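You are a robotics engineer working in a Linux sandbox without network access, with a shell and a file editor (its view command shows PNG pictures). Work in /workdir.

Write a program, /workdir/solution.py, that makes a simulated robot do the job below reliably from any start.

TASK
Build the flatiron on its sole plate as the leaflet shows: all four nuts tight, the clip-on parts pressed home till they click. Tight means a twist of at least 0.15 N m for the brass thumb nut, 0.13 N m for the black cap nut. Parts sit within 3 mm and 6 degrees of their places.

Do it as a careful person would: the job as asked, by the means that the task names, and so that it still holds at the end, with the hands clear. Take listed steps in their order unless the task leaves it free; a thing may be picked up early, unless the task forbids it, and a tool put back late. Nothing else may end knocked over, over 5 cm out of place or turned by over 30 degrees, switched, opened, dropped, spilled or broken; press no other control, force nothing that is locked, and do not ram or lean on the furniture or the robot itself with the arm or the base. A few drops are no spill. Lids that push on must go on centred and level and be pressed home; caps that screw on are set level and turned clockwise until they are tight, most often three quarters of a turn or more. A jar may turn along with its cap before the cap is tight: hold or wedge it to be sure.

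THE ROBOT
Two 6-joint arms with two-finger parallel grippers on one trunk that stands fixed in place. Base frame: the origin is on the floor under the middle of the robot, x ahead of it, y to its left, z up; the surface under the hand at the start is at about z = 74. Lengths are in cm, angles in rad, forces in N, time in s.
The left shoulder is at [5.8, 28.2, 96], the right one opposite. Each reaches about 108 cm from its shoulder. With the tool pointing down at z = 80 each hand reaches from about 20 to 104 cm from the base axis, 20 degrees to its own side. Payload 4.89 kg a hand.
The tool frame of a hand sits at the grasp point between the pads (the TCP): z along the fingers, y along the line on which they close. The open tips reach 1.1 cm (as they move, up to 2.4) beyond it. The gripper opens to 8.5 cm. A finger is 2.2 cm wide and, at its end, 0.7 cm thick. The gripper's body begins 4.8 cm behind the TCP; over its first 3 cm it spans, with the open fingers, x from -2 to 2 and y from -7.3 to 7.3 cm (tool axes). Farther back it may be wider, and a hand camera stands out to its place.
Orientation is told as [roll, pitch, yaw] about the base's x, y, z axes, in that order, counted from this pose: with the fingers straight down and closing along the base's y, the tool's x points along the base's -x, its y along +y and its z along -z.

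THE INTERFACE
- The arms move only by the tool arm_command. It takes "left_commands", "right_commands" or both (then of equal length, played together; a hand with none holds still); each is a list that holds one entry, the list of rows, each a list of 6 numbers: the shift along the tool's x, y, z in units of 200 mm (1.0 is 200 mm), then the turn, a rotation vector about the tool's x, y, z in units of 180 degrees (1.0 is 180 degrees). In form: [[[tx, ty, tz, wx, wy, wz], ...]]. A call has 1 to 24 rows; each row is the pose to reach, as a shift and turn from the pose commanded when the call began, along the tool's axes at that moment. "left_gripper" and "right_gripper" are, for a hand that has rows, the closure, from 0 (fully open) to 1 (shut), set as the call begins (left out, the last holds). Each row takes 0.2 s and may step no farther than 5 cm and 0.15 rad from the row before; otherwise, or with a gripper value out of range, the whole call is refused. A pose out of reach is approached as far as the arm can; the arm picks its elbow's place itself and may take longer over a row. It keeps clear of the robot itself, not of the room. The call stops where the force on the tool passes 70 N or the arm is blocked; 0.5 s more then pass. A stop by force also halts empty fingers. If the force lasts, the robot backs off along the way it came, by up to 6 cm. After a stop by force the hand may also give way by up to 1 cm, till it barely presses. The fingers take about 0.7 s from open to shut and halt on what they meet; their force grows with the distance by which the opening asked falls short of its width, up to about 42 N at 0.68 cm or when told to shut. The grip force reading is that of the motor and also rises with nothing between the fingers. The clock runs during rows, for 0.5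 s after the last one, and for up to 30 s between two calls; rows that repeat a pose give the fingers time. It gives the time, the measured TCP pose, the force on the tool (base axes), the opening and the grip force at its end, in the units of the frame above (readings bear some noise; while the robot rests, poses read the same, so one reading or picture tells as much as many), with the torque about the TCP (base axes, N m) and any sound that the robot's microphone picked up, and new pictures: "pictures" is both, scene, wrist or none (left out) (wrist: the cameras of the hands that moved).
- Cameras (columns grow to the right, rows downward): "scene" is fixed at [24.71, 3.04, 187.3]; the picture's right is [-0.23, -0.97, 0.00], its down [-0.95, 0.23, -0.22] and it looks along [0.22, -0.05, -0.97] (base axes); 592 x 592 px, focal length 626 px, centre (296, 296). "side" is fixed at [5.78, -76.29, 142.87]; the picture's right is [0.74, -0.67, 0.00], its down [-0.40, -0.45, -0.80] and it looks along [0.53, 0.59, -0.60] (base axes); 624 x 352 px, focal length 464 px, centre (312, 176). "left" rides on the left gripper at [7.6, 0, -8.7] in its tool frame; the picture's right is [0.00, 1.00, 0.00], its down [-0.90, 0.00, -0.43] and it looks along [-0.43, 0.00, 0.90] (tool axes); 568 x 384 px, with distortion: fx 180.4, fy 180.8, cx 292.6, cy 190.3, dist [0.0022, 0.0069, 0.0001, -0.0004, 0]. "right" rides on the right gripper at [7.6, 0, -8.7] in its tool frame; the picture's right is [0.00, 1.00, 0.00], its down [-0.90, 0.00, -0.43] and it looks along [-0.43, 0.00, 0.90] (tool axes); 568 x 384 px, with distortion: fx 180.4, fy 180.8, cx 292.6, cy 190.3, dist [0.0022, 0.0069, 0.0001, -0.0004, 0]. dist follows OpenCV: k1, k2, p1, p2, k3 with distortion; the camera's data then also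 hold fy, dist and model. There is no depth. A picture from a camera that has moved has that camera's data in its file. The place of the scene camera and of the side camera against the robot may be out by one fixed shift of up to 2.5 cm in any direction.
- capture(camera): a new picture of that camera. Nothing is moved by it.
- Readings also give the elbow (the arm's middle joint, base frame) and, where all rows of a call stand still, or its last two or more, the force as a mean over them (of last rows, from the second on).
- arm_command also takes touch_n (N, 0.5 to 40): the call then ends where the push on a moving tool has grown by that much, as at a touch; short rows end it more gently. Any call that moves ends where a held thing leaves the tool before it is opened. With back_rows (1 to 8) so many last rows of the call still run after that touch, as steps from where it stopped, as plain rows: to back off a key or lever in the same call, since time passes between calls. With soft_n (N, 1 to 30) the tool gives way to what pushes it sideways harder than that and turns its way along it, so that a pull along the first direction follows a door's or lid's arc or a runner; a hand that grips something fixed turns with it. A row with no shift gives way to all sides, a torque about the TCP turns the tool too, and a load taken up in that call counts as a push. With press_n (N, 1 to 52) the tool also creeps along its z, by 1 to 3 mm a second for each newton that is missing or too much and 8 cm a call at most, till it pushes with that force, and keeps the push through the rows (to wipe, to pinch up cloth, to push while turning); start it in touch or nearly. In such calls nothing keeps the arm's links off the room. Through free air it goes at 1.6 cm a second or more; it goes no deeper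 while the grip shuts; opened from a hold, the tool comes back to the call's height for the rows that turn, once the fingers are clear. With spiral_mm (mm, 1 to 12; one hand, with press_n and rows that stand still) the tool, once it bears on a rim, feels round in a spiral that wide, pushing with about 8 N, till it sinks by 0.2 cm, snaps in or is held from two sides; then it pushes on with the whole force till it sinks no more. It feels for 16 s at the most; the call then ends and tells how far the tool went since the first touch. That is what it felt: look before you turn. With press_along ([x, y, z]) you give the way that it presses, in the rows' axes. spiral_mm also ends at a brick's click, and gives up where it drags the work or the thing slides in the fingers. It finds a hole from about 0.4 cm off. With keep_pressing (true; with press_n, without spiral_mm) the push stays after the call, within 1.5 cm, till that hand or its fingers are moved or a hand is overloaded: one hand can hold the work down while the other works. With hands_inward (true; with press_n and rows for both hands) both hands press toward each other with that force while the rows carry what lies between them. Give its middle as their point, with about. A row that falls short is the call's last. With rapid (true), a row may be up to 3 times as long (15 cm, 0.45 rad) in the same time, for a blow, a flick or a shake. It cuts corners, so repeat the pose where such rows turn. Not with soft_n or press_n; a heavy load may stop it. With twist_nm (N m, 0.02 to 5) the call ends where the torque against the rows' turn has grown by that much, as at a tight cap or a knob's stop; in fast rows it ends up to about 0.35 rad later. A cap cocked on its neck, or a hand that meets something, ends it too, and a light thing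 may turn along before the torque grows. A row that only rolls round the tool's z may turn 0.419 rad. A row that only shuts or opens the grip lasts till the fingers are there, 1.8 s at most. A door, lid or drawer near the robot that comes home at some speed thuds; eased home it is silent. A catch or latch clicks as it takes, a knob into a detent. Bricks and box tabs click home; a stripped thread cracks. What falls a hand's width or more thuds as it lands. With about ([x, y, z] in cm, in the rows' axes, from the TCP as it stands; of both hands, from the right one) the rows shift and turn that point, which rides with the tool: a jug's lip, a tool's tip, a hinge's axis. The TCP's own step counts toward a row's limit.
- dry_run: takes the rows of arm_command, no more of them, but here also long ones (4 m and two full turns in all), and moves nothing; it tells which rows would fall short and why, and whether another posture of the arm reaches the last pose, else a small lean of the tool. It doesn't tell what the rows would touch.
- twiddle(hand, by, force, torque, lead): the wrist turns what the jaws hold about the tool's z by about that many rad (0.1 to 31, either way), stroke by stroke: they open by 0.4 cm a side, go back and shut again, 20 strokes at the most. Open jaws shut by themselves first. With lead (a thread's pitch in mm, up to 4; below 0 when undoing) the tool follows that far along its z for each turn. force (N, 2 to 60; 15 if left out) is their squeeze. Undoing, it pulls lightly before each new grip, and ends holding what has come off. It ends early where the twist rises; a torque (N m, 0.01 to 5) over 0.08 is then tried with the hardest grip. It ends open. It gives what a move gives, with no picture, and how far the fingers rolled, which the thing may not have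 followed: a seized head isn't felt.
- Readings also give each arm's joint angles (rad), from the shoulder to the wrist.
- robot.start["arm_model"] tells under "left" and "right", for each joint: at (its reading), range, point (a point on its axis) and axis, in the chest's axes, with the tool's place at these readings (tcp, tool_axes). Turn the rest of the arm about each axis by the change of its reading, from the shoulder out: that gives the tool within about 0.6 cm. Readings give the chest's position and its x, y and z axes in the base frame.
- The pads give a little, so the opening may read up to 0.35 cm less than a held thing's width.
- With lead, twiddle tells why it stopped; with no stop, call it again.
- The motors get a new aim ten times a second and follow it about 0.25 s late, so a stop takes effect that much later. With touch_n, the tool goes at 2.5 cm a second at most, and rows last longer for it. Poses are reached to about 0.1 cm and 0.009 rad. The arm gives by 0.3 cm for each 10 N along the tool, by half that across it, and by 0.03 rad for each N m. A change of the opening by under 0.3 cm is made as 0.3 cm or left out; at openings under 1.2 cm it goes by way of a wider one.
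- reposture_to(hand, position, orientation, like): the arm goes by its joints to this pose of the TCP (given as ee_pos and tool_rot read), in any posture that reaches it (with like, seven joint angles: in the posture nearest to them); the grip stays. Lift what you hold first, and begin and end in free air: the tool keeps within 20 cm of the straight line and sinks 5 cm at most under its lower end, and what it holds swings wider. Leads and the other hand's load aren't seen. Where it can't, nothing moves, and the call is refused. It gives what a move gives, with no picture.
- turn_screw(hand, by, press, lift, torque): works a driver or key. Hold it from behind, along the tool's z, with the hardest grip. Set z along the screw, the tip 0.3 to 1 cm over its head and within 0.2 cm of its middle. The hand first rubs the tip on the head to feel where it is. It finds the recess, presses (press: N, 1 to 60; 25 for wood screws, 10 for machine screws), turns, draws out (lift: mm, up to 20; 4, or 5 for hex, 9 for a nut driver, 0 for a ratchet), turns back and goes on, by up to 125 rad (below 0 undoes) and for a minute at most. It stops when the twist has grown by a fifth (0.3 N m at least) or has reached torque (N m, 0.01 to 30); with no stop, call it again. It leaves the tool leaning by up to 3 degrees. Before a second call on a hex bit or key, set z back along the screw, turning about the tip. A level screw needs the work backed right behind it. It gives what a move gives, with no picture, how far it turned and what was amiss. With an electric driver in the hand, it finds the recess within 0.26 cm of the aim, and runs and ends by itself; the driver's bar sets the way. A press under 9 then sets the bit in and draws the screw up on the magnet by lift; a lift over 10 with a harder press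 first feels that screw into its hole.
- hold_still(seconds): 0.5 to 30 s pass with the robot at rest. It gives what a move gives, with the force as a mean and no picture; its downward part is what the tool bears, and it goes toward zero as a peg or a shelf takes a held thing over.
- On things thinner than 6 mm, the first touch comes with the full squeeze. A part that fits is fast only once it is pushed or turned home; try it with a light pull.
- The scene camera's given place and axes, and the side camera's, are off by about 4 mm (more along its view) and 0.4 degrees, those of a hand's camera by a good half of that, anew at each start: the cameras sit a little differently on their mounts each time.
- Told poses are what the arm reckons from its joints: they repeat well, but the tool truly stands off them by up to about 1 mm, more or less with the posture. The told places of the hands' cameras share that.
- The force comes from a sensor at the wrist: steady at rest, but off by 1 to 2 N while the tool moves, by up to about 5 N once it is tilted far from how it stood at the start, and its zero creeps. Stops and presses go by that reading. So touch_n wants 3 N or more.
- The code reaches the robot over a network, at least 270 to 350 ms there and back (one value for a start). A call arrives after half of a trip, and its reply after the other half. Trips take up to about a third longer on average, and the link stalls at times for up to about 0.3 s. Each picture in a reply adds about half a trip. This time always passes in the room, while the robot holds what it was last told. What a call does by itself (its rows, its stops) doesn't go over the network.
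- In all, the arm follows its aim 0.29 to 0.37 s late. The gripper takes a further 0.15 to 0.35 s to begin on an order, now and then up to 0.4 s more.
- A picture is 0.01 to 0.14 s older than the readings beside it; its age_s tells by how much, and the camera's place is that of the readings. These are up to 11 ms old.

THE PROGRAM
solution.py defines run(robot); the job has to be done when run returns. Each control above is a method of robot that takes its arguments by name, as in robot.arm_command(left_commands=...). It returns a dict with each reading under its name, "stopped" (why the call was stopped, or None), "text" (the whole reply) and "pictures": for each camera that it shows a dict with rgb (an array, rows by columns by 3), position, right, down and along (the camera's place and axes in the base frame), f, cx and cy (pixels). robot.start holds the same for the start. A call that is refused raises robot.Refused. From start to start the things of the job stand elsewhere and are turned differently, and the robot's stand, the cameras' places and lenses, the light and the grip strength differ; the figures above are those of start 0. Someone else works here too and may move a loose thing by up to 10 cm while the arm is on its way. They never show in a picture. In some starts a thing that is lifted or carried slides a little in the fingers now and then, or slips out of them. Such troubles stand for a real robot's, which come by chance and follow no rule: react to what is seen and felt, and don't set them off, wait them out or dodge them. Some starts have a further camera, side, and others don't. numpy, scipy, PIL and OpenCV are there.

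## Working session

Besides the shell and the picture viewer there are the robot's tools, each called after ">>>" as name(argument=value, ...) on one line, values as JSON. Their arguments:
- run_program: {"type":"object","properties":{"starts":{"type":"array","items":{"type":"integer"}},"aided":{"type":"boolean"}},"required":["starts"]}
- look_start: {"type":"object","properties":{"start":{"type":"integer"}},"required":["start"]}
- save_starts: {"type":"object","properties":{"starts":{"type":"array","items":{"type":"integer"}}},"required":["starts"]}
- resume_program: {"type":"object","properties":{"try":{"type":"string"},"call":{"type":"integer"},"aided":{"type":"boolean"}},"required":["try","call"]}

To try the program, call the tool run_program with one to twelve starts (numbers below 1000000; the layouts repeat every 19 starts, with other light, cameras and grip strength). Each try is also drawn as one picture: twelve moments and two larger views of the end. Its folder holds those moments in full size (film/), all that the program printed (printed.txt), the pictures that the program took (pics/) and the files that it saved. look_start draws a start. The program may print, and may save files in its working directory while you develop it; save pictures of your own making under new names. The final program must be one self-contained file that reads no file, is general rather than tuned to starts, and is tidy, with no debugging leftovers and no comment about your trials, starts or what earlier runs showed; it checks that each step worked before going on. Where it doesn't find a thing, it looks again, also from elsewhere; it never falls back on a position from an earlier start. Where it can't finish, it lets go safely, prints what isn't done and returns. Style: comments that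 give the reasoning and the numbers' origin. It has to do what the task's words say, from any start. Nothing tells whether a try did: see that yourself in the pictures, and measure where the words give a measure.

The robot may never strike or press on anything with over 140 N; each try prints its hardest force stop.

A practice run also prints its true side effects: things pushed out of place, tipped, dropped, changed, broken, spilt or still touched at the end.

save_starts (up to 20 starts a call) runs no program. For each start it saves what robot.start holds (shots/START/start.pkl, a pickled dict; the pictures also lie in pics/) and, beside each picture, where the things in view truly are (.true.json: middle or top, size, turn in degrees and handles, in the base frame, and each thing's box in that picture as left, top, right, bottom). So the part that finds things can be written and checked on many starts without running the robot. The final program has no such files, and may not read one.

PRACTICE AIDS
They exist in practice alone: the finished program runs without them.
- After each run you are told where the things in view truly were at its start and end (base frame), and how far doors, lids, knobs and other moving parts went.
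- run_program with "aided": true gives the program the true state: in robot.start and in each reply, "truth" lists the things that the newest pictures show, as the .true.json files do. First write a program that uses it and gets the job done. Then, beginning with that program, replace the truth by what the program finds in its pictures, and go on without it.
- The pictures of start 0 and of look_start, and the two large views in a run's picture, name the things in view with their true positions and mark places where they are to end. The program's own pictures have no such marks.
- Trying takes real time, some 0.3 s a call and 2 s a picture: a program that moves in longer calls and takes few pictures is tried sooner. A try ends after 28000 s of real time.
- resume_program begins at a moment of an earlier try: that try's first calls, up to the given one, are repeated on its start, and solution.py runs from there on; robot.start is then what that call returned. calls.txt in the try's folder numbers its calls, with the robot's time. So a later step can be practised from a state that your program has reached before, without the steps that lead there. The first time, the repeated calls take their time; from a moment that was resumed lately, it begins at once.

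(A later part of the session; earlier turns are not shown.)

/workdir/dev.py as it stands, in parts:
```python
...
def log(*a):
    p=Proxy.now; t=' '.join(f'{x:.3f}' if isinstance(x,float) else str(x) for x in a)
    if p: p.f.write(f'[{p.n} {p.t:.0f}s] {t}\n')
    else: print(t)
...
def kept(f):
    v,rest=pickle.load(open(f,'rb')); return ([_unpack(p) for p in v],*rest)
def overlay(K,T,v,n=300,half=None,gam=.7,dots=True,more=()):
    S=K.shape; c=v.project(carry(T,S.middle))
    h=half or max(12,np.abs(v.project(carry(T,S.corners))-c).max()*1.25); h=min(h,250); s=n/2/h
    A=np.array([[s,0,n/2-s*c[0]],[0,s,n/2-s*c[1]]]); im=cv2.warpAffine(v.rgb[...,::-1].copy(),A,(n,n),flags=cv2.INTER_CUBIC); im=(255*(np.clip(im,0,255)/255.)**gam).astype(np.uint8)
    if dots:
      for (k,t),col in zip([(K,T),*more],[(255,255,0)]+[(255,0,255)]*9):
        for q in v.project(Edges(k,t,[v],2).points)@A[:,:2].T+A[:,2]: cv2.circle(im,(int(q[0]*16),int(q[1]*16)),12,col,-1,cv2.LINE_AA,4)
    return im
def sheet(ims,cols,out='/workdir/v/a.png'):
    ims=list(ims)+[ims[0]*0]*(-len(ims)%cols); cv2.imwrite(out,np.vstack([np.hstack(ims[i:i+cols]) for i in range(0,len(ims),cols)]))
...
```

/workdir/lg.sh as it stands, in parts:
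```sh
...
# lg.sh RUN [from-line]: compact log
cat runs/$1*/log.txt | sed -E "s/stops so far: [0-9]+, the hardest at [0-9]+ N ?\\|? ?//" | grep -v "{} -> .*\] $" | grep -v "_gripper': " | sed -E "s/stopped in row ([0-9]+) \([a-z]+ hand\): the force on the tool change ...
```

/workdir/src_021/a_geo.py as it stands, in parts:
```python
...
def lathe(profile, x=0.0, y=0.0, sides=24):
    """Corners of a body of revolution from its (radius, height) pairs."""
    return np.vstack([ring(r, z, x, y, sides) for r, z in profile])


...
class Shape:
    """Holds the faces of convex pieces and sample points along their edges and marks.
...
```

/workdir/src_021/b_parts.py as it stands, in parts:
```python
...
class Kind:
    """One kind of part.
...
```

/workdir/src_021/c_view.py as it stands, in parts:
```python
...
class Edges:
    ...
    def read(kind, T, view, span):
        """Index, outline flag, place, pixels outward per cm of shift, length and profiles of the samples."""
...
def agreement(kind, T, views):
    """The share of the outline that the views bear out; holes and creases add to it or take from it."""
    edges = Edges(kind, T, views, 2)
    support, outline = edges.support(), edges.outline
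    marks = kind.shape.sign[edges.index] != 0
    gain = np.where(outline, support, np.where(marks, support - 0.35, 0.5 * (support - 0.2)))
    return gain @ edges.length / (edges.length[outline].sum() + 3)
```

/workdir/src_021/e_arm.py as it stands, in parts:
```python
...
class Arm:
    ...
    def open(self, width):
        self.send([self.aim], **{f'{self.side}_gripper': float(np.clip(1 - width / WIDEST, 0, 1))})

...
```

```bash
cd /workdir; for s in 114 118 115; do echo "== $s"; grep -E "VARIANT|lifted|moved w|TROUBLE|no plan|CRASH|_gripper': 0\.[1-9]|_gripper': 1" runs/023_start$s/log.txt | sed -E "s/^ *\[[0-9]+ [0-9]+s\] *//; s/arm_command \{'[a-z]+_gripper': [0-9.]+\} -> \[[^]]*\]/closed/; s/ M=.*//; s/tool \[[^]]*\] F \[[^]]*\]//; s/, \[19.6, 9.7, 3.5\]//" | cut -c1-130 | awk '/VARIANT/{printf "\n"} {printf "%s | ",$0}'; echo; done
```

```text
== 114

VARIANT 0.600 2.700 8.200 0 | closed w=8.12 F=[0.2, 0.6, 0.5] | lifted w 8.120 grip 49.400  [([69.2, -37.6, 80.6])] | moved w 8.120 grip 49.400  [([69.2, -37.6, 80.6])] | 
VARIANT 0 2.800 8.200 0 | closed w=8.24 F=[0.1, 0.7, 0.7] | lifted w 8.240 grip 48.700  [([69.2, -37.6, 80.6])] | moved w 8.240 grip 48.500  [([69.2, -37.6, 80.6])] | 
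VARIANT 1.000 2.600 8.150 0 | closed w=8.04 F=[0.2, 0.3, 1.2] | lifted w 8.040 grip 49.000  [([69.1, -37.6, 80.6])] | moved w 8.040 grip 49.100  [([69.1, -37.6, 80.6])] | 
VARIANT 0.600 2.700 8.200 7.500 | closed w=8.12 F=[0.2, 0.8, 1.0] | lifted w 8.120 grip 29.200  [([69.1, -37.6, 80.6])] | moved w 8.120 grip 29.500  [([69.1, -37.6, 80.6])] | 
VARIANT 0.300 2.550 8.250 0 | closed w=8.2 F=[-0.1, 0.8, 2.1] | lifted w 8.200 grip 49.400  [([69.1, -37.6, 80.5])] | moved w 8.200 grip 49.100  [([69.1, -37.5, 80.5])] | 
VARIANT -0.500 2.900 8.250 0 | closed w=8.28 F=[0.7, 2.0, 1.4] | lifted w 8.280 grip 49.100  [([69.1, -37.6, 80.6])] | moved w 8.280 grip 49.100  [([69.1, -37.6, 80.6])] | 
VARIANT 0.600 2.700 8.200 0 | closed w=8.12 F=[0.5, 1.1, 1.0] | lifted w 8.120 grip 49.000  [([69.1, -37.6, 80.6])] | moved w 8.120 grip 49.500  [([69.1, -37.6, 80.6])] | 
== 118

VARIANT 0.600 2.700 8.200 0 | closed w=8.1 F=[-0.4, 0.7, 0.7] | lifted w 8.100 grip 50.000  [([80.6, -46.9, 80.6])] | moved w 8.100 grip 50.700  [([80.6, -47.0, 80.6])] | 
VARIANT 0 2.800 8.200 0 | closed w=8.18 F=[-0.5, -0.2, 3.0] | lifted w 8.180 grip 50.800  [([80.7, -47.0, 80.6])] | moved w 8.180 grip 50.700  [([80.7, -47.0, 80.5])] | 
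VARIANT 1.000 2.600 8.150 0 | closed w=8.03 F=[0.1, 0.0, 2.6] | lifted w 8.030 grip 50.800  [([80.7, -47.0, 80.6])] | moved w 8.030 grip 50.200  [([80.8, -47.0, 80.6])] | 
VARIANT 0.600 2.700 8.200 7.500 | closed w=8.07 F=[-1.0, 0.7, 1.8] | lifted w 8.070 grip 38.700  [([80.8, -47.0, 80.5])] | moved w 8.070 grip 38.200  [([80.8, -47.0, 80.6])] | 
VARIANT 0.300 2.550 8.250 0 | closed w=8.25 F=[0.0, 0.9, 0.7] | lifted w 8.250 grip 50.100  [([80.8, -47.0, 80.6])] | moved w 8.250 grip 49.900  [([80.7, -47.1, 80.6])] | 
VARIANT -0.500 2.900 8.250 0 | closed w=8.29 F=[-0.4, 0.3, 2.3] | TROUBLE the right arm was stopped: stopped in row 7 (right hand): the held thing left the tool; the commanded pose is now the meas | 
VARIANT 0.600 2.700 8.200 0 | CRASH Traceback (most recent call last): | 
== 115

VARIANT 0.600 2.700 8.200 0 | closed w=8.13 F=[-1.0, 0.0, 0.2] | lifted w 8.130 grip 41.300  [([69.8, -27.4, 80.6])] | moved w 8.130 grip 41.200  [([69.8, -27.4, 80.6])] | 
VARIANT 0 2.800 8.200 0 | closed w=8.17 F=[-2.5, 0.0, 4.5] | lifted w 8.170 grip 41.000  [([69.7, -27.4, 80.5])] | moved w 7.960 grip 32.600  [([69.8, -28.1, 80.3])] | 
VARIANT 1.000 2.600 8.150 0 | CRASH Traceback (most recent call last): | 
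```

```bash
cd /workdir; cat sub.py; grep -h -B2 "pop" runs/021_*/log.txt | sed -E "s/'press_along': \[[^]]*\]//" | cut -c1-250 | head -16; for s in 114 115 118 119 132; do grep -E "thermostat" runs/021_start$s/log.txt | grep -v survey | cut -c1-130 | head -9; echo; done
```

```text
def sub(f,a,b):
    f='/workdir/src/'+f if '/' not in f else f
    s=open(f).read(); assert s.count(a)==1,(f,a,s.count(a)); open(f,'w').write(s.replace(a,b))
[622 1907s] pressed 22 [ 72.39 -12.77  82.51] False
      [623 1911s] arm_command {'press_n': 52, } -> [72.44, -12.78, 82.1] w=3.95 F=[-6.1, 5.4, 50.8] M=[0.11, 0.72, 0.03] heard: snap
      [624 1912s] arm_command {} -> [72.37, -12.74, 82.14] w=3.95 F=[5.8, -2.6, 13.1] M=[-0.16, 0.11, 0.08] heard: pop
--
      [598 1881s] arm_command {'press_n': 11, } -> [67.66, -2.69, 83.41] w=3.99 F=[-2.8, 2.1, 10.3] M=[-0.08, 0.01, 0.02] 
[599 1882s] pushed [-0.008  0.089  0.951] [-0.7 -1.7  1.6]
      [600 1890s] arm_command {'press_n': 11, , 'spiral_mm': 3} -> [67.33, -2.75, 82.6] w=3.99 F=[0.4, 0.2, 0.9] M=[-0.07, 0.02, 0.03] the left tool went since the first touch: [-0.23, -0.07, 0.0] | heard: pop | stopped in row 15 (left hand): it sank
--
[602 1895s] pressed 22 [67.34 -2.71 82.59] False
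      [603 1899s] arm_command {'press_n': 52, } -> [67.46, -2.74, 82.07] w=3.99 F=[-8.0, 4.8, 51.4] M=[-0.16, 0.71, -0.08] heard: snap, snap
      [604 1901s] arm_command {} -> [67.3, -2.72, 82.19] w=3.99 F=[3.7, -1.6, 10.3] M=[-0.16, -0.19, 0.0] heard: pop
--
[714 2085s] pressed 22 [62.5  -7.78 82.45] False
      [715 2089s] arm_command {'press_n': 52, } -> [62.55, -7.74, 82.05] w=3.96 F=[-9.1, -2.0, 50.6] M=[-0.51, 0.38, -0.1] heard: snap
      [716 2090s] arm_command {} -> [62.45, -7.8, 82.08] w=3.96 F=[5.7, 2.4, 6.0] M=[-0.11, -0.17, -0.02] heard: pop
[354 1040s] inspect thermostat 0.782 was 0.685 moved 0.041 [40.85  15.847 75.759] tilt 90.000
[358 1050s] hover thermostat 0.775 [ 0.019 -0.088  0.   ]
[362 1058s] held thermostat 0.398 0.741 shift [0.012 0.012 0.111] turn [ 0.004  0.008 -0.002]
[374 1084s] inspect thermostat 0.338 was 0.782 moved 0.764 [42.62  15.421 76.791] tilt 0.000
[374 1084s] TROUBLE the thermostat is not where it was
[412 1168s] inspect thermostat 0.786 was 0.614 moved 0.045 [42.613 15.444 76.792] tilt 0.000
[415 1174s] hover thermostat 0.869 [-0.001  0.006 -0.   ]
[419 1182s] held thermostat 0.659 0.743 shift [-0.062 -0.002  0.023] turn [-0.003  0.05   0.002]
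[425 1194s] held thermostat 0.745 0.746 shift [-0.004 -0.002  0.005] turn [-0.002 -0.     0.   ]

[349 1002s] inspect thermostat 0.797 was 0.833 moved 0.084 [ 46.814 -16.417  75.781] tilt 90.000
[353 1011s] hover thermostat 0.815 [-0.01   0.021  0.   ]
[357 1019s] held thermostat 0.613 0.722 shift [ 0.006  0.02  -0.033] turn [ 0.004  0.011 -0.002]
[368 1043s] inspect thermostat 0.346 was 0.797 moved 0.738 [ 46.775 -16.779  76.798] tilt 0.000
[368 1043s] TROUBLE the thermostat is not where it was
[405 1122s] inspect thermostat 0.730 was 0.784 moved 0.079 [ 46.762 -16.782  76.791] tilt 0.000
[408 1128s] hover thermostat 0.886 [-0.038 -0.001  0.   ]
[412 1136s] held thermostat 0.662 0.694 shift [-0.019 -0.007 -0.007] turn [-0.001  0.004  0.   ]
[418 1148s] held thermostat 0.691 0.721 shift [-0.034  0.004  0.04 ] turn [-0.002  0.002  0.002]

[359 1074s] inspect thermostat 0.700 was 0.702 moved 0.142 [ 78.891 -20.919  75.801] tilt 90.000
[362 1082s] hover thermostat 0.806 [-0.032  0.026  0.   ]
[366 1091s] held thermostat 0.512 0.782 shift [-0.004  0.012  0.094] turn [ 0.001  0.044 -0.001]
[378 1120s] inspect thermostat 0.370 was 0.700 moved 0.149 [77.084 -4.603 76.941] tilt 13.409
[385 1136s] inspect thermostat 0.373 was 0.370 moved 1.332 [77.67  -4.475 75.752] tilt 90.000
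[388 1152s] hover thermostat 0.544 [ 0.079  0.091 -0.   ]
[392 1160s] held thermostat 0.308 0.594 shift [-0.021 -0.005 -0.077] turn [ 0.002 -0.028 -0.004]
[404 1189s] inspect thermostat 0.750 was 0.373 moved 1.602 [74.965 -2.641 76.878] tilt 0.000
[407 1196s] hover thermostat 0.807 [-0.004 -0.029  0.   ]

[402 1136s] inspect thermostat 0.835 was 0.723 moved 0.123 [50.462 11.147 75.844] tilt 90.000
[406 1145s] hover thermostat 0.730 [-0.02  -0.017  0.   ]
[410 1154s] held thermostat 0.505 0.622 shift [-0.029 -0.015  0.064] turn [-0.007 -0.028  0.004]
[421 1177s] inspect thermostat 0.420 was 0.835 moved 1.330 [52.8   11.611 75.751] tilt 90.000
[424 1183s] hover thermostat 0.236 [-0.139  0.025 -0.   ]
[428 1191s] held thermostat 0.092 0.308 shift [-0.248 -0.     0.104] turn [-0.     0.164  0.   ]
[439 1215s] inspect thermostat 0.412 was 0.420 moved 0.316 [54.112 11.544 77.235] tilt 0.000
[442 1221s] hover thermostat 0.422 [-0.03  -0.004  0.   ]
[446 1229s] held thermostat 0.077 0.426 shift [-0.019 -0.004  0.546] turn [ 0.001 -0.119  0.001]

[361 1034s] inspect thermostat 0.779 was 0.701 moved 0.056 [ 43.508 -23.297  75.134] tilt 82.205
[365 1045s] hover thermostat 0.739 [ 0.003  0.061 -0.   ]
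[369 1054s] held thermostat 0.684 0.737 shift [ 0.023  0.004 -0.067] turn [ 0.002  0.017 -0.002]
[380 1078s] inspect thermostat 0.412 was 0.779 moved 1.255 [ 48.637 -19.545  75.753] tilt 90.000
[383 1084s] hover thermostat 0.212 [-0.061  0.068 -0.   ]
[387 1093s] held thermostat 0.136 0.320 shift [-0.257 -0.     0.133] turn [-0.001  0.204  0.   ]
[398 1118s] inspect thermostat 0.662 was 0.412 moved 1.377 [ 50.964 -19.471  75.783] tilt 90.000
[401 1124s] hover thermostat 0.441 [-0.074 -0.009 -0.   ]
[405 1132s] held thermostat 0.246 0.320 shift [-0.028 -0.003  0.125] turn [ 0.002 -0.029 -0.002]
```

```bash
cd /workdir; ls runs/021_start117 | grep -v pkl; for d in runs/02[01]_*; do if grep -q "hover dial" $d/log.txt; then echo "== $d"; awk '/hover dial/{f=1} /inspect handle/{f=0} f' $d/log.txt | grep -E "press_n|heard|lowered|TROUBLE|PLACED" | sed -E "s/'press_along': \[[^]]*\]//; s/arm_command //; s/^ +//" | cut -c1-170; fi; done
```

```text
calls.txt
film
film.png
log.txt
pics
printed.txt
solution.py
== runs/021_start114
[781 2278s] lowered [-0.038 -0.073  0.151]
[782 2282s] {'press_n': 22, } -> [57.53, -2.62, 82.54] w=3.96 F=[-4.8, 1.7, 22.3] M=[-0.09, 0.15, 0.01] 
[784 2287s] {'press_n': 52, } -> [57.54, -2.67, 82.1] w=3.96 F=[-4.9, 3.4, 50.5] M=[0.04, 0.58, 0.05] heard: snap
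== runs/021_start115
[717 2072s] lowered [0.025 0.072 0.174]
[718 2076s] {'press_n': 22, } -> [57.43, -2.68, 82.45] w=3.97 F=[-3.0, -1.0, 22.6] M=[0.04, 0.1, 0.01] heard: snap
== runs/021_start117
[617 1889s] lowered [0.022 0.045 1.022]
[618 1893s] {'press_n': 11, } -> [72.49, -12.53, 83.36] w=3.95 F=[-2.4, 2.7, 10.4] M=[-0.15, 0.03, 0.0] 
[620 1902s] {'press_n': 11, , 'spiral_mm': 3} -> [72.38, -12.76, 82.54] w=3.95 F=[-0.5, 0.9, 0.8] M=[-0.1, -0.07, 0.01] the left tool went since the first touch: [-0.08, 
[621 1906s] {'press_n': 22, } -> [72.43, -12.81, 82.49] w=3.95 F=[-4.6, 4.5, 21.5] M=[-0.04, 0.12, 0.0] 
[623 1911s] {'press_n': 52, } -> [72.44, -12.78, 82.1] w=3.95 F=[-6.1, 5.4, 50.8] M=[0.11, 0.72, 0.03] heard: snap
[624 1912s] {} -> [72.37, -12.74, 82.14] w=3.95 F=[5.8, -2.6, 13.1] M=[-0.16, 0.11, 0.08] heard: pop
[625 1915s] {'left_gripper': 0.37411764705882344} -> [72.36, -12.74, 82.15] w=5.35 F=[-0.5, 0.5, -0.4] M=[-0.09, -0.1, 0.01] heard: snap
== runs/021_start119
[669 1958s] lowered [ 0.029 -0.002  0.007]
[670 1962s] {'press_n': 22, } -> [62.59, -2.88, 82.44] w=3.95 F=[-3.1, 3.7, 21.6] M=[0.01, 0.0, 0.04] stops so far: 1, the hardest at 70 N
[672 1968s] {'press_n': 52, } -> [62.49, -2.84, 82.13] w=3.95 F=[-8.3, 6.2, 51.3] M=[-0.03, 0.51, 0.09] stops so far: 1, the hardest at 70 N
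[674 1973s] {'press_n': 52, } -> [62.34, -2.73, 82.14] w=3.95 F=[-9.4, 7.3, 53.0] M=[-0.32, 0.38, 0.07] stops so far: 1, the hardest at 70 N
[682 1991s] {'press_n': 22, } -> [62.65, -2.82, 83.49] w=0.0 F=[-4.9, 3.1, 21.6] M=[0.09, 0.16, 0.02] stops so far: 1, the hardest at 70 N
[684 1997s] {'press_n': 52, } -> [62.53, -2.81, 83.44] w=0.0 F=[-9.4, 7.5, 52.2] M=[0.18, 0.27, -0.01] stops so far: 1, the hardest at 70 N
[686 2002s] {'press_n': 52, } -> [62.39, -2.64, 83.44] w=0.0 F=[-8.2, 4.6, 52.2] M=[0.12, 0.29, 0.01] stops so far: 1, the hardest at 70 N
[692 2012s] PLACED dial -0.143 -0.096 [-0.106  0.009 -0.   ] 0.000 other [-0.053 -0.034  1.246]
[692 2012s] TROUBLE the dial is not home
[728 2084s] PLACED dial -0.092 -0.049 [-0.054 -0.036 -0.   ] 0.000 other [-0.082 -0.041 -0.112]
[751 2128s] lowered [-0.015  0.039  0.014]
[752 2132s] {'press_n': 22, } -> [62.69, -2.84, 82.45] w=3.95 F=[-4.7, 3.6, 23.1] M=[0.02, 0.19, 0.01] stops so far: 1, the hardest at 70 N
[754 2138s] {'press_n': 52, } -> [62.73, -2.72, 82.11] w=3.95 F=[-5.4, 5.7, 50.5] M=[0.44, 0.43, -0.03] stops so far: 1, the hardest at 70 N
[756 2143s] {'press_n': 52, } -> [62.6, -2.67, 82.11] w=3.95 F=[-8.8, 6.6, 50.9] M=[0.33, 0.45, -0.05] stops so far: 1, the hardest at 70 N
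[764 2162s] {'press_n': 22, } -> [62.69, -2.97, 83.48] w=0.0 F=[-4.3, 3.3, 21.8] M=[0.02, 0.17, 0.02] stops so far: 1, the hardest at 70 N
[766 2167s] {'press_n': 52, } -> [62.65, -2.9, 83.45] w=0.0 F=[-8.9, 5.6, 52.4] M=[0.12, 0.29, 0.01] stops so far: 1, the hardest at 70 N
[768 2172s] {'press_n': 52, } -> [62.48, -2.78, 83.44] w=0.0 F=[-5.6, 4.3, 52.2] M=[0.23, 0.33, 0.0] stops so far: 1, the hardest at 70 N
[774 2183s] PLACED dial -0.099 -0.076 [ 0.011 -0.015 -0.   ] 0.000 other [ 0.043 -0.001 -0.006]
[774 2183s] TROUBLE the dial is not home
[810 2255s] PLACED dial -0.162 -0.124 [ 0.024  0.007 -0.   ] 0.000 other [ 0.017 -0.071  0.696]
[833 2300s] lowered [ 0.003  0.013 -0.084]
[834 2304s] {'press_n': 22, } -> [62.67, -3.0, 82.47] w=4.01 F=[-5.6, 3.8, 21.9] M=[0.05, 0.07, 0.01] stops so far: 1, the hardest at 70 N
[836 2309s] {'press_n': 52, } -> [62.6, -2.99, 82.11] w=3.95 F=[-8.3, 4.2, 51.2] M=[0.2, 0.28, -0.1] stops so far: 1, the hardest at 70 N
[838 2314s] {'press_n': 52, } -> [62.4, -2.86, 82.14] w=3.95 F=[-8.3, 7.6, 51.2] M=[0.22, 0.38, -0.07] stops so far: 1, the hardest at 70 N
[846 2332s] {'press_n': 22, } -> [62.67, -3.04, 83.48] w=0.0 F=[-4.9, 3.0, 21.8] M=[0.09, 0.08, 0.04] stops so far: 1, the hardest at 70 N
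[848 2338s] {'press_n': 52, } -> [62.55, -3.01, 83.46] w=0.0 F=[-11.3, 7.5, 51.9] M=[0.24, 0.32, 0.01] stops so far: 1, the hardest at 70 N
[850 2343s] {'press_n': 52, } -> [62.38, -2.87, 83.44] w=0.0 F=[-8.1, 6.8, 51.3] M=[0.26, 0.3, 0.01] stops so far: 1, the hardest at 70 N
[856 2354s] PLACED dial -0.114 -0.089 [ 0.135  0.023 -0.   ] 0.000 other [0.094 0.063 0.071]
[856 2354s] TROUBLE the dial is not home
[892 2426s] PLACED dial -0.183 -0.140 [ 0.057 -0.031 -0.   ] 0.000 other [ 0.028 -0.039 -0.086]
[915 2470s] lowered [-0.109 -0.07  -0.026]
[916 2474s] {'press_n': 22, } -> [62.67, -3.13, 82.47] w=3.95 F=[-5.2, 2.7, 22.2] M=[0.18, 0.02, -0.01] stops so far: 1, the hardest at 70 N
[918 2480s] {'press_n': 52, } -> [62.62, -3.11, 82.13] w=3.95 F=[-8.7, 3.9, 51.2] M=[0.22, 0.35, -0.08] stops so far: 1, the hardest at 70 N
[920 2485s] {'press_n': 52, } -> [62.46, -2.97, 82.11] w=3.95 F=[-9.2, 7.2, 51.1] M=[0.22, 0.39, -0.01] stops so far: 1, the hardest at 70 N
[928 2504s] {'press_n': 22, } -> [62.75, -3.03, 83.48] w=0.0 F=[-5.3, 3.2, 22.0] M=[0.11, 0.12, 0.02] stops so far: 1, the hardest at 70 N
[930 2509s] {'press_n': 52, } -> [62.67, -3.01, 83.43] w=0.0 F=[-11.0, 7.5, 51.7] M=[0.28, 0.34, 0.02] stops so far: 1, the hardest at 70 N
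[932 2514s] {'press_n': 52, } -> [62.52, -2.89, 83.45] w=0.0 F=[-8.5, 4.5, 52.2] M=[0.27, 0.29, 0.02] stops so far: 1, the hardest at 70 N
[938 2525s] PLACED dial -0.123 -0.073 [-0.048 -0.064  0.   ] 0.000 other [-0.098  0.06   0.604]
[938 2525s] TROUBLE the dial is not home
[974 2598s] PLACED dial -0.125 -0.124 [-0.041 -0.076  0.   ] 0.000 other [-0.035 -0.063  0.595]
[997 2642s] lowered [ 0.001  0.059 -0.094]
[998 2646s] {'press_n': 22, } -> [62.74, -3.04, 82.48] w=4.01 F=[-4.7, 2.9, 21.9] M=[0.22, -0.01, 0.02] stops so far: 1, the hardest at 70 N
[1000 2652s] {'press_n': 52, } -> [62.72, -3.02, 82.11] w=3.95 F=[-8.7, 4.5, 53.4] M=[0.19, 0.39, -0.05] stops so far: 1, the hardest at 70 N
[1002 2657s] {'press_n': 52, } -> [62.47, -2.84, 82.1] w=3.95 F=[-8.5, 6.7, 50.9] M=[0.34, 0.26, -0.06] stops so far: 1, the hardest at 70 N
[1010 2675s] {'press_n': 22, } -> [62.74, -3.12, 83.48] w=0.0 F=[-5.3, 3.5, 21.9] M=[0.09, 0.13, 0.02] stops so far: 1, the hardest at 70 N
[1012 2681s] {'press_n': 52, } -> [62.67, -3.07, 83.47] w=0.0 F=[-9.6, 5.1, 52.1] M=[0.23, 0.28, 0.02] stops so far: 1, the hardest at 70 N
[1014 2686s] {'press_n': 52, } -> [62.56, -3.02, 83.44] w=0.0 F=[-7.1, 4.9, 52.7] M=[0.26, 0.31, 0.02] stops so far: 1, the hardest at 70 N
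[1020 2697s] PLACED dial -0.106 -0.092 [-0.061  0.028  0.   ] 0.000 other [ 0.03  -0.034  0.696]
[1020 2697s] TROUBLE the dial is not home
[1056 2769s] PLACED dial -0.109 -0.083 [0.004 0.057 0.   ] 0.000 other [0.02  0.062 0.546]
[1079 2813s] lowered [-0.047  0.103  0.053]
[1080 2817s] {'press_n': 22, } -> [62.82, -3.13, 82.47] w=3.95 F=[-1.9, 3.1, 21.3] M=[-0.15, 0.35, -0.04] stops so far: 1, the hardest at 70 N
[1082 2822s] {'press_n': 52, } -> [62.86, -3.14, 82.12] w=3.95 F=[-9.7, 5.6, 51.9] M=[0.22, 0.47, -0.03] stops so far: 1, the hardest at 70 N
[1084 2828s] {'press_n': 52, } -> [62.67, -3.02, 82.12] w=3.95 F=[-7.6, 5.6, 52.3] M=[0.14, 0.62, 0.01] stops so far: 1, the hardest at 70 N
[1092 2846s] {'press_n': 22, } -> [62.75, -3.15, 83.48] w=0.0 F=[-5.2, 3.6, 21.9] M=[0.05, 0.15, 0.02] stops so far: 1, the hardest at 70 N
[1094 2852s] {'press_n': 52, } -> [62.67, -3.09, 83.43] w=0.0 F=[-11.8, 8.6, 51.1] M=[0.13, 0.31, 0.03] stops so far: 1, the hardest at 70 N
[1096 2857s] {'press_n': 52, } -> [62.53, -2.96, 83.46] w=0.0 F=[-6.6, 4.6, 50.8] M=[0.2, 0.22, 0.03] stops so far: 1, the hardest at 70 N
[1102 2868s] PLACED dial -0.080 -0.081 [ 0.065 -0.015 -0.   ] 0.000 other [ 0.055 -0.012  0.028]
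[1102 2868s] TROUBLE the dial is not home
== runs/021_start120
[586 1817s] lowered [-0.032 -0.055  0.787]
[587 1820s] {'press_n': 11, } -> [67.51, -2.69, 82.7] w=4.01 F=[-1.4, 0.6, 10.9] M=[0.19, 0.31, 0.03] 
[589 1826s] {'press_n': 22, } -> [67.53, -2.71, 82.68] w=4.01 F=[-3.4, 2.0, 21.1] M=[0.27, 0.33, 0.03] 
[591 1831s] {'press_n': 52, } -> [67.54, -2.69, 82.08] w=3.96 F=[-8.6, 5.5, 50.8] M=[0.27, 0.5, 0.09] heard: snap
== runs/021_start131
[597 1877s] lowered [0.052 0.039 1.001]
[598 1881s] {'press_n': 11, } -> [67.66, -2.69, 83.41] w=3.99 F=[-2.8, 2.1, 10.3] M=[-0.08, 0.01, 0.02] 
[600 1890s] {'press_n': 11, , 'spiral_mm': 3} -> [67.33, -2.75, 82.6] w=3.99 F=[0.4, 0.2, 0.9] M=[-0.07, 0.02, 0.03] the left tool went since the first touch: [-0.23, -0.
[601 1894s] {'press_n': 22, } -> [67.41, -2.78, 82.56] w=3.99 F=[-2.1, 2.9, 21.4] M=[-0.06, 0.12, 0.02] 
[603 1899s] {'press_n': 52, } -> [67.46, -2.74, 82.07] w=3.99 F=[-8.0, 4.8, 51.4] M=[-0.16, 0.71, -0.08] heard: snap, snap
[604 1901s] {} -> [67.3, -2.72, 82.19] w=3.99 F=[3.7, -1.6, 10.3] M=[-0.16, -0.19, 0.0] heard: pop
== runs/021_start132
[709 2069s] lowered [ 0.08  -0.031  0.982]
[710 2073s] {'press_n': 11, } -> [62.7, -7.78, 83.26] w=3.96 F=[0.3, -0.8, 9.9] M=[-0.05, 0.08, 0.01] 
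[712 2079s] {'press_n': 11, , 'spiral_mm': 3} -> [62.52, -7.75, 82.45] w=3.96 F=[0.1, -0.2, 0.8] M=[-0.03, -0.03, 0.03] the right tool went since the first touch: [-0.19,
[713 2083s] {'press_n': 22, } -> [62.57, -7.77, 82.41] w=3.96 F=[-5.7, -1.8, 22.1] M=[-0.17, 0.15, 0.03] 
[715 2089s] {'press_n': 52, } -> [62.55, -7.74, 82.05] w=3.96 F=[-9.1, -2.0, 50.6] M=[-0.51, 0.38, -0.1] heard: snap
[716 2090s] {} -> [62.45, -7.8, 82.08] w=3.96 F=[5.7, 2.4, 6.0] M=[-0.11, -0.17, -0.02] heard: pop
[717 2092s] {'right_gripper': 0.37411764705882344} -> [62.44, -7.81, 82.09] w=5.35 F=[-0.3, -0.1, -0.8] M=[-0.01, -0.01, 0.01] heard: snap
```

```bash
cd /workdir; python - <<'EOF'
import re,glob,collections
C=collections.defaultdict(list)
for d in sorted(glob.glob('runs/021_*')):
    cur=None
    for l in open(d+'/log.txt'):
        m=re.search(r'\] hover ([a-z ]+?) -?\d',l)
        if m: cur=m[1]
        m=re.search(r'heard: ([a-z, ]+)',l)
        if m:
            o=re.search(r"press_n': (\d+)",l); C[cur].append(d[-3:]+':'+m[1].strip().replace(', ','+')+('@'+o[1] if o else '@grip' if '_gripper' in l else '@touch' if 'touch_n' in l else '@tw' if 'twiddle' in l else ''))
for k,v in C.items(): print(k,' '.join(v))
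EOF
cat > t43.py <<'EOF'
from dev import *
SP=Kind('spindle',Shape([lathe([(0.275,0.7),(0.275,1.7)],sides=12)]),['brass'])
ims=[]
for s in (114,115,117,120,131,132):
    L=open(f'runs/021_start{s}/log.txt').read().split('\n'); i=[k for k,l in enumerate(L) if 'hover dial' in l][0]; n=int(L[i].split()[0][1:])
    f=[f for f in sorted(glob.glob(f'runs/021_start{s}/k*parent_deck.pkl')) if int(f.split('/k')[1][:4])>n][0]
    views,seen,_=kept(f); T=fit(SP,seen.T,views,(1e-4,1e-4,1e-4,1,1,.1),(4,2,2))
    P=[re.search(r'-> \[(.*?)\]',l)[1] for l in L[i+3:i+22] if ('touch_n' in l or "press_n': 22" in l) and '->' in l] if (re:=__import__('re')) else 0
    low=[l for l in L[i:] if 'lowered' in l][0]
    print(s,(T-seen.T)[:3,3],round(agreement(SP,T,views),2),low,P[:2])
    ims+=[overlay(SP,T,v,200,14) for v in views]
sheet(ims,6)
EOF
python t43.py
```

```text
terminal block 114:snap@22 115:snap@22 117:snap@22 118:snap@22 119:snap@22 120:snap@22 131:snap@22 132:snap@22
fuse 114:snap@52 115:snap@22 117:snap@52 118:snap@22 119:snap@52 120:snap@22 131:snap@52 132:snap@22
thermostat 114:snap@52 115:snap@22 117:snap@52 118:snap@52 120:snap@52 131:snap@52 132:snap@22
dial 114:snap@52 115:snap@22 117:snap@52 117:pop 117:snap@grip 120:snap@52 131:pop@11 131:snap+snap@52 131:pop 132:snap@52 132:pop 132:snap@grip
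handle 114:snap@52 115:snap@52 117:snap@52 120:snap@52 131:snap@22 132:snap@52
lamp 114:snap@11 115:snap@22 117:snap@22 120:snap@22 131:snap@22 132:snap@22
heel rest 114:snap@22 115:snap@52 117:snap@52 120:snap@22 131:snap@11 132:snap@11
cord guard 114:snap@22 115:snap@22 117:snap@22 120:snap@52 131:snap@22
114 [-0.094 -0.077 -0.107] 0.82 [781 2278s] lowered [-0.038 -0.073  0.151] ['57.49, -2.6, 82.6', '57.53, -2.62, 82.54']
115 [ 0.034  0.079 -0.049] 0.76 [717 2072s] lowered [0.025 0.072 0.174] ['57.37, -2.68, 82.61', '57.43, -2.68, 82.45']
117 [-0.035 -0.124 -0.069] 0.72 [617 1889s] lowered [0.022 0.045 1.022] ['73.57, 7.58, 77.62', '74.04, 7.54, 77.36']
120 [-0.115 -0.076 -0.103] 0.81 [586 1817s] lowered [-0.032 -0.055  0.787] ['67.53, -2.68, 83.38', '67.53, -2.71, 82.68']
131 [-0.171  0.001 -0.005] 0.65 [597 1877s] lowered [0.052 0.039 1.001] ['67.64, -2.67, 83.41', '67.41, -2.78, 82.56']
132 [-0.097 -0.032 -0.054] 0.85 [709 2069s] lowered [ 0.08  -0.031  0.982] ['62.69, -7.82, 83.26', '62.57, -7.77, 82.41']
```

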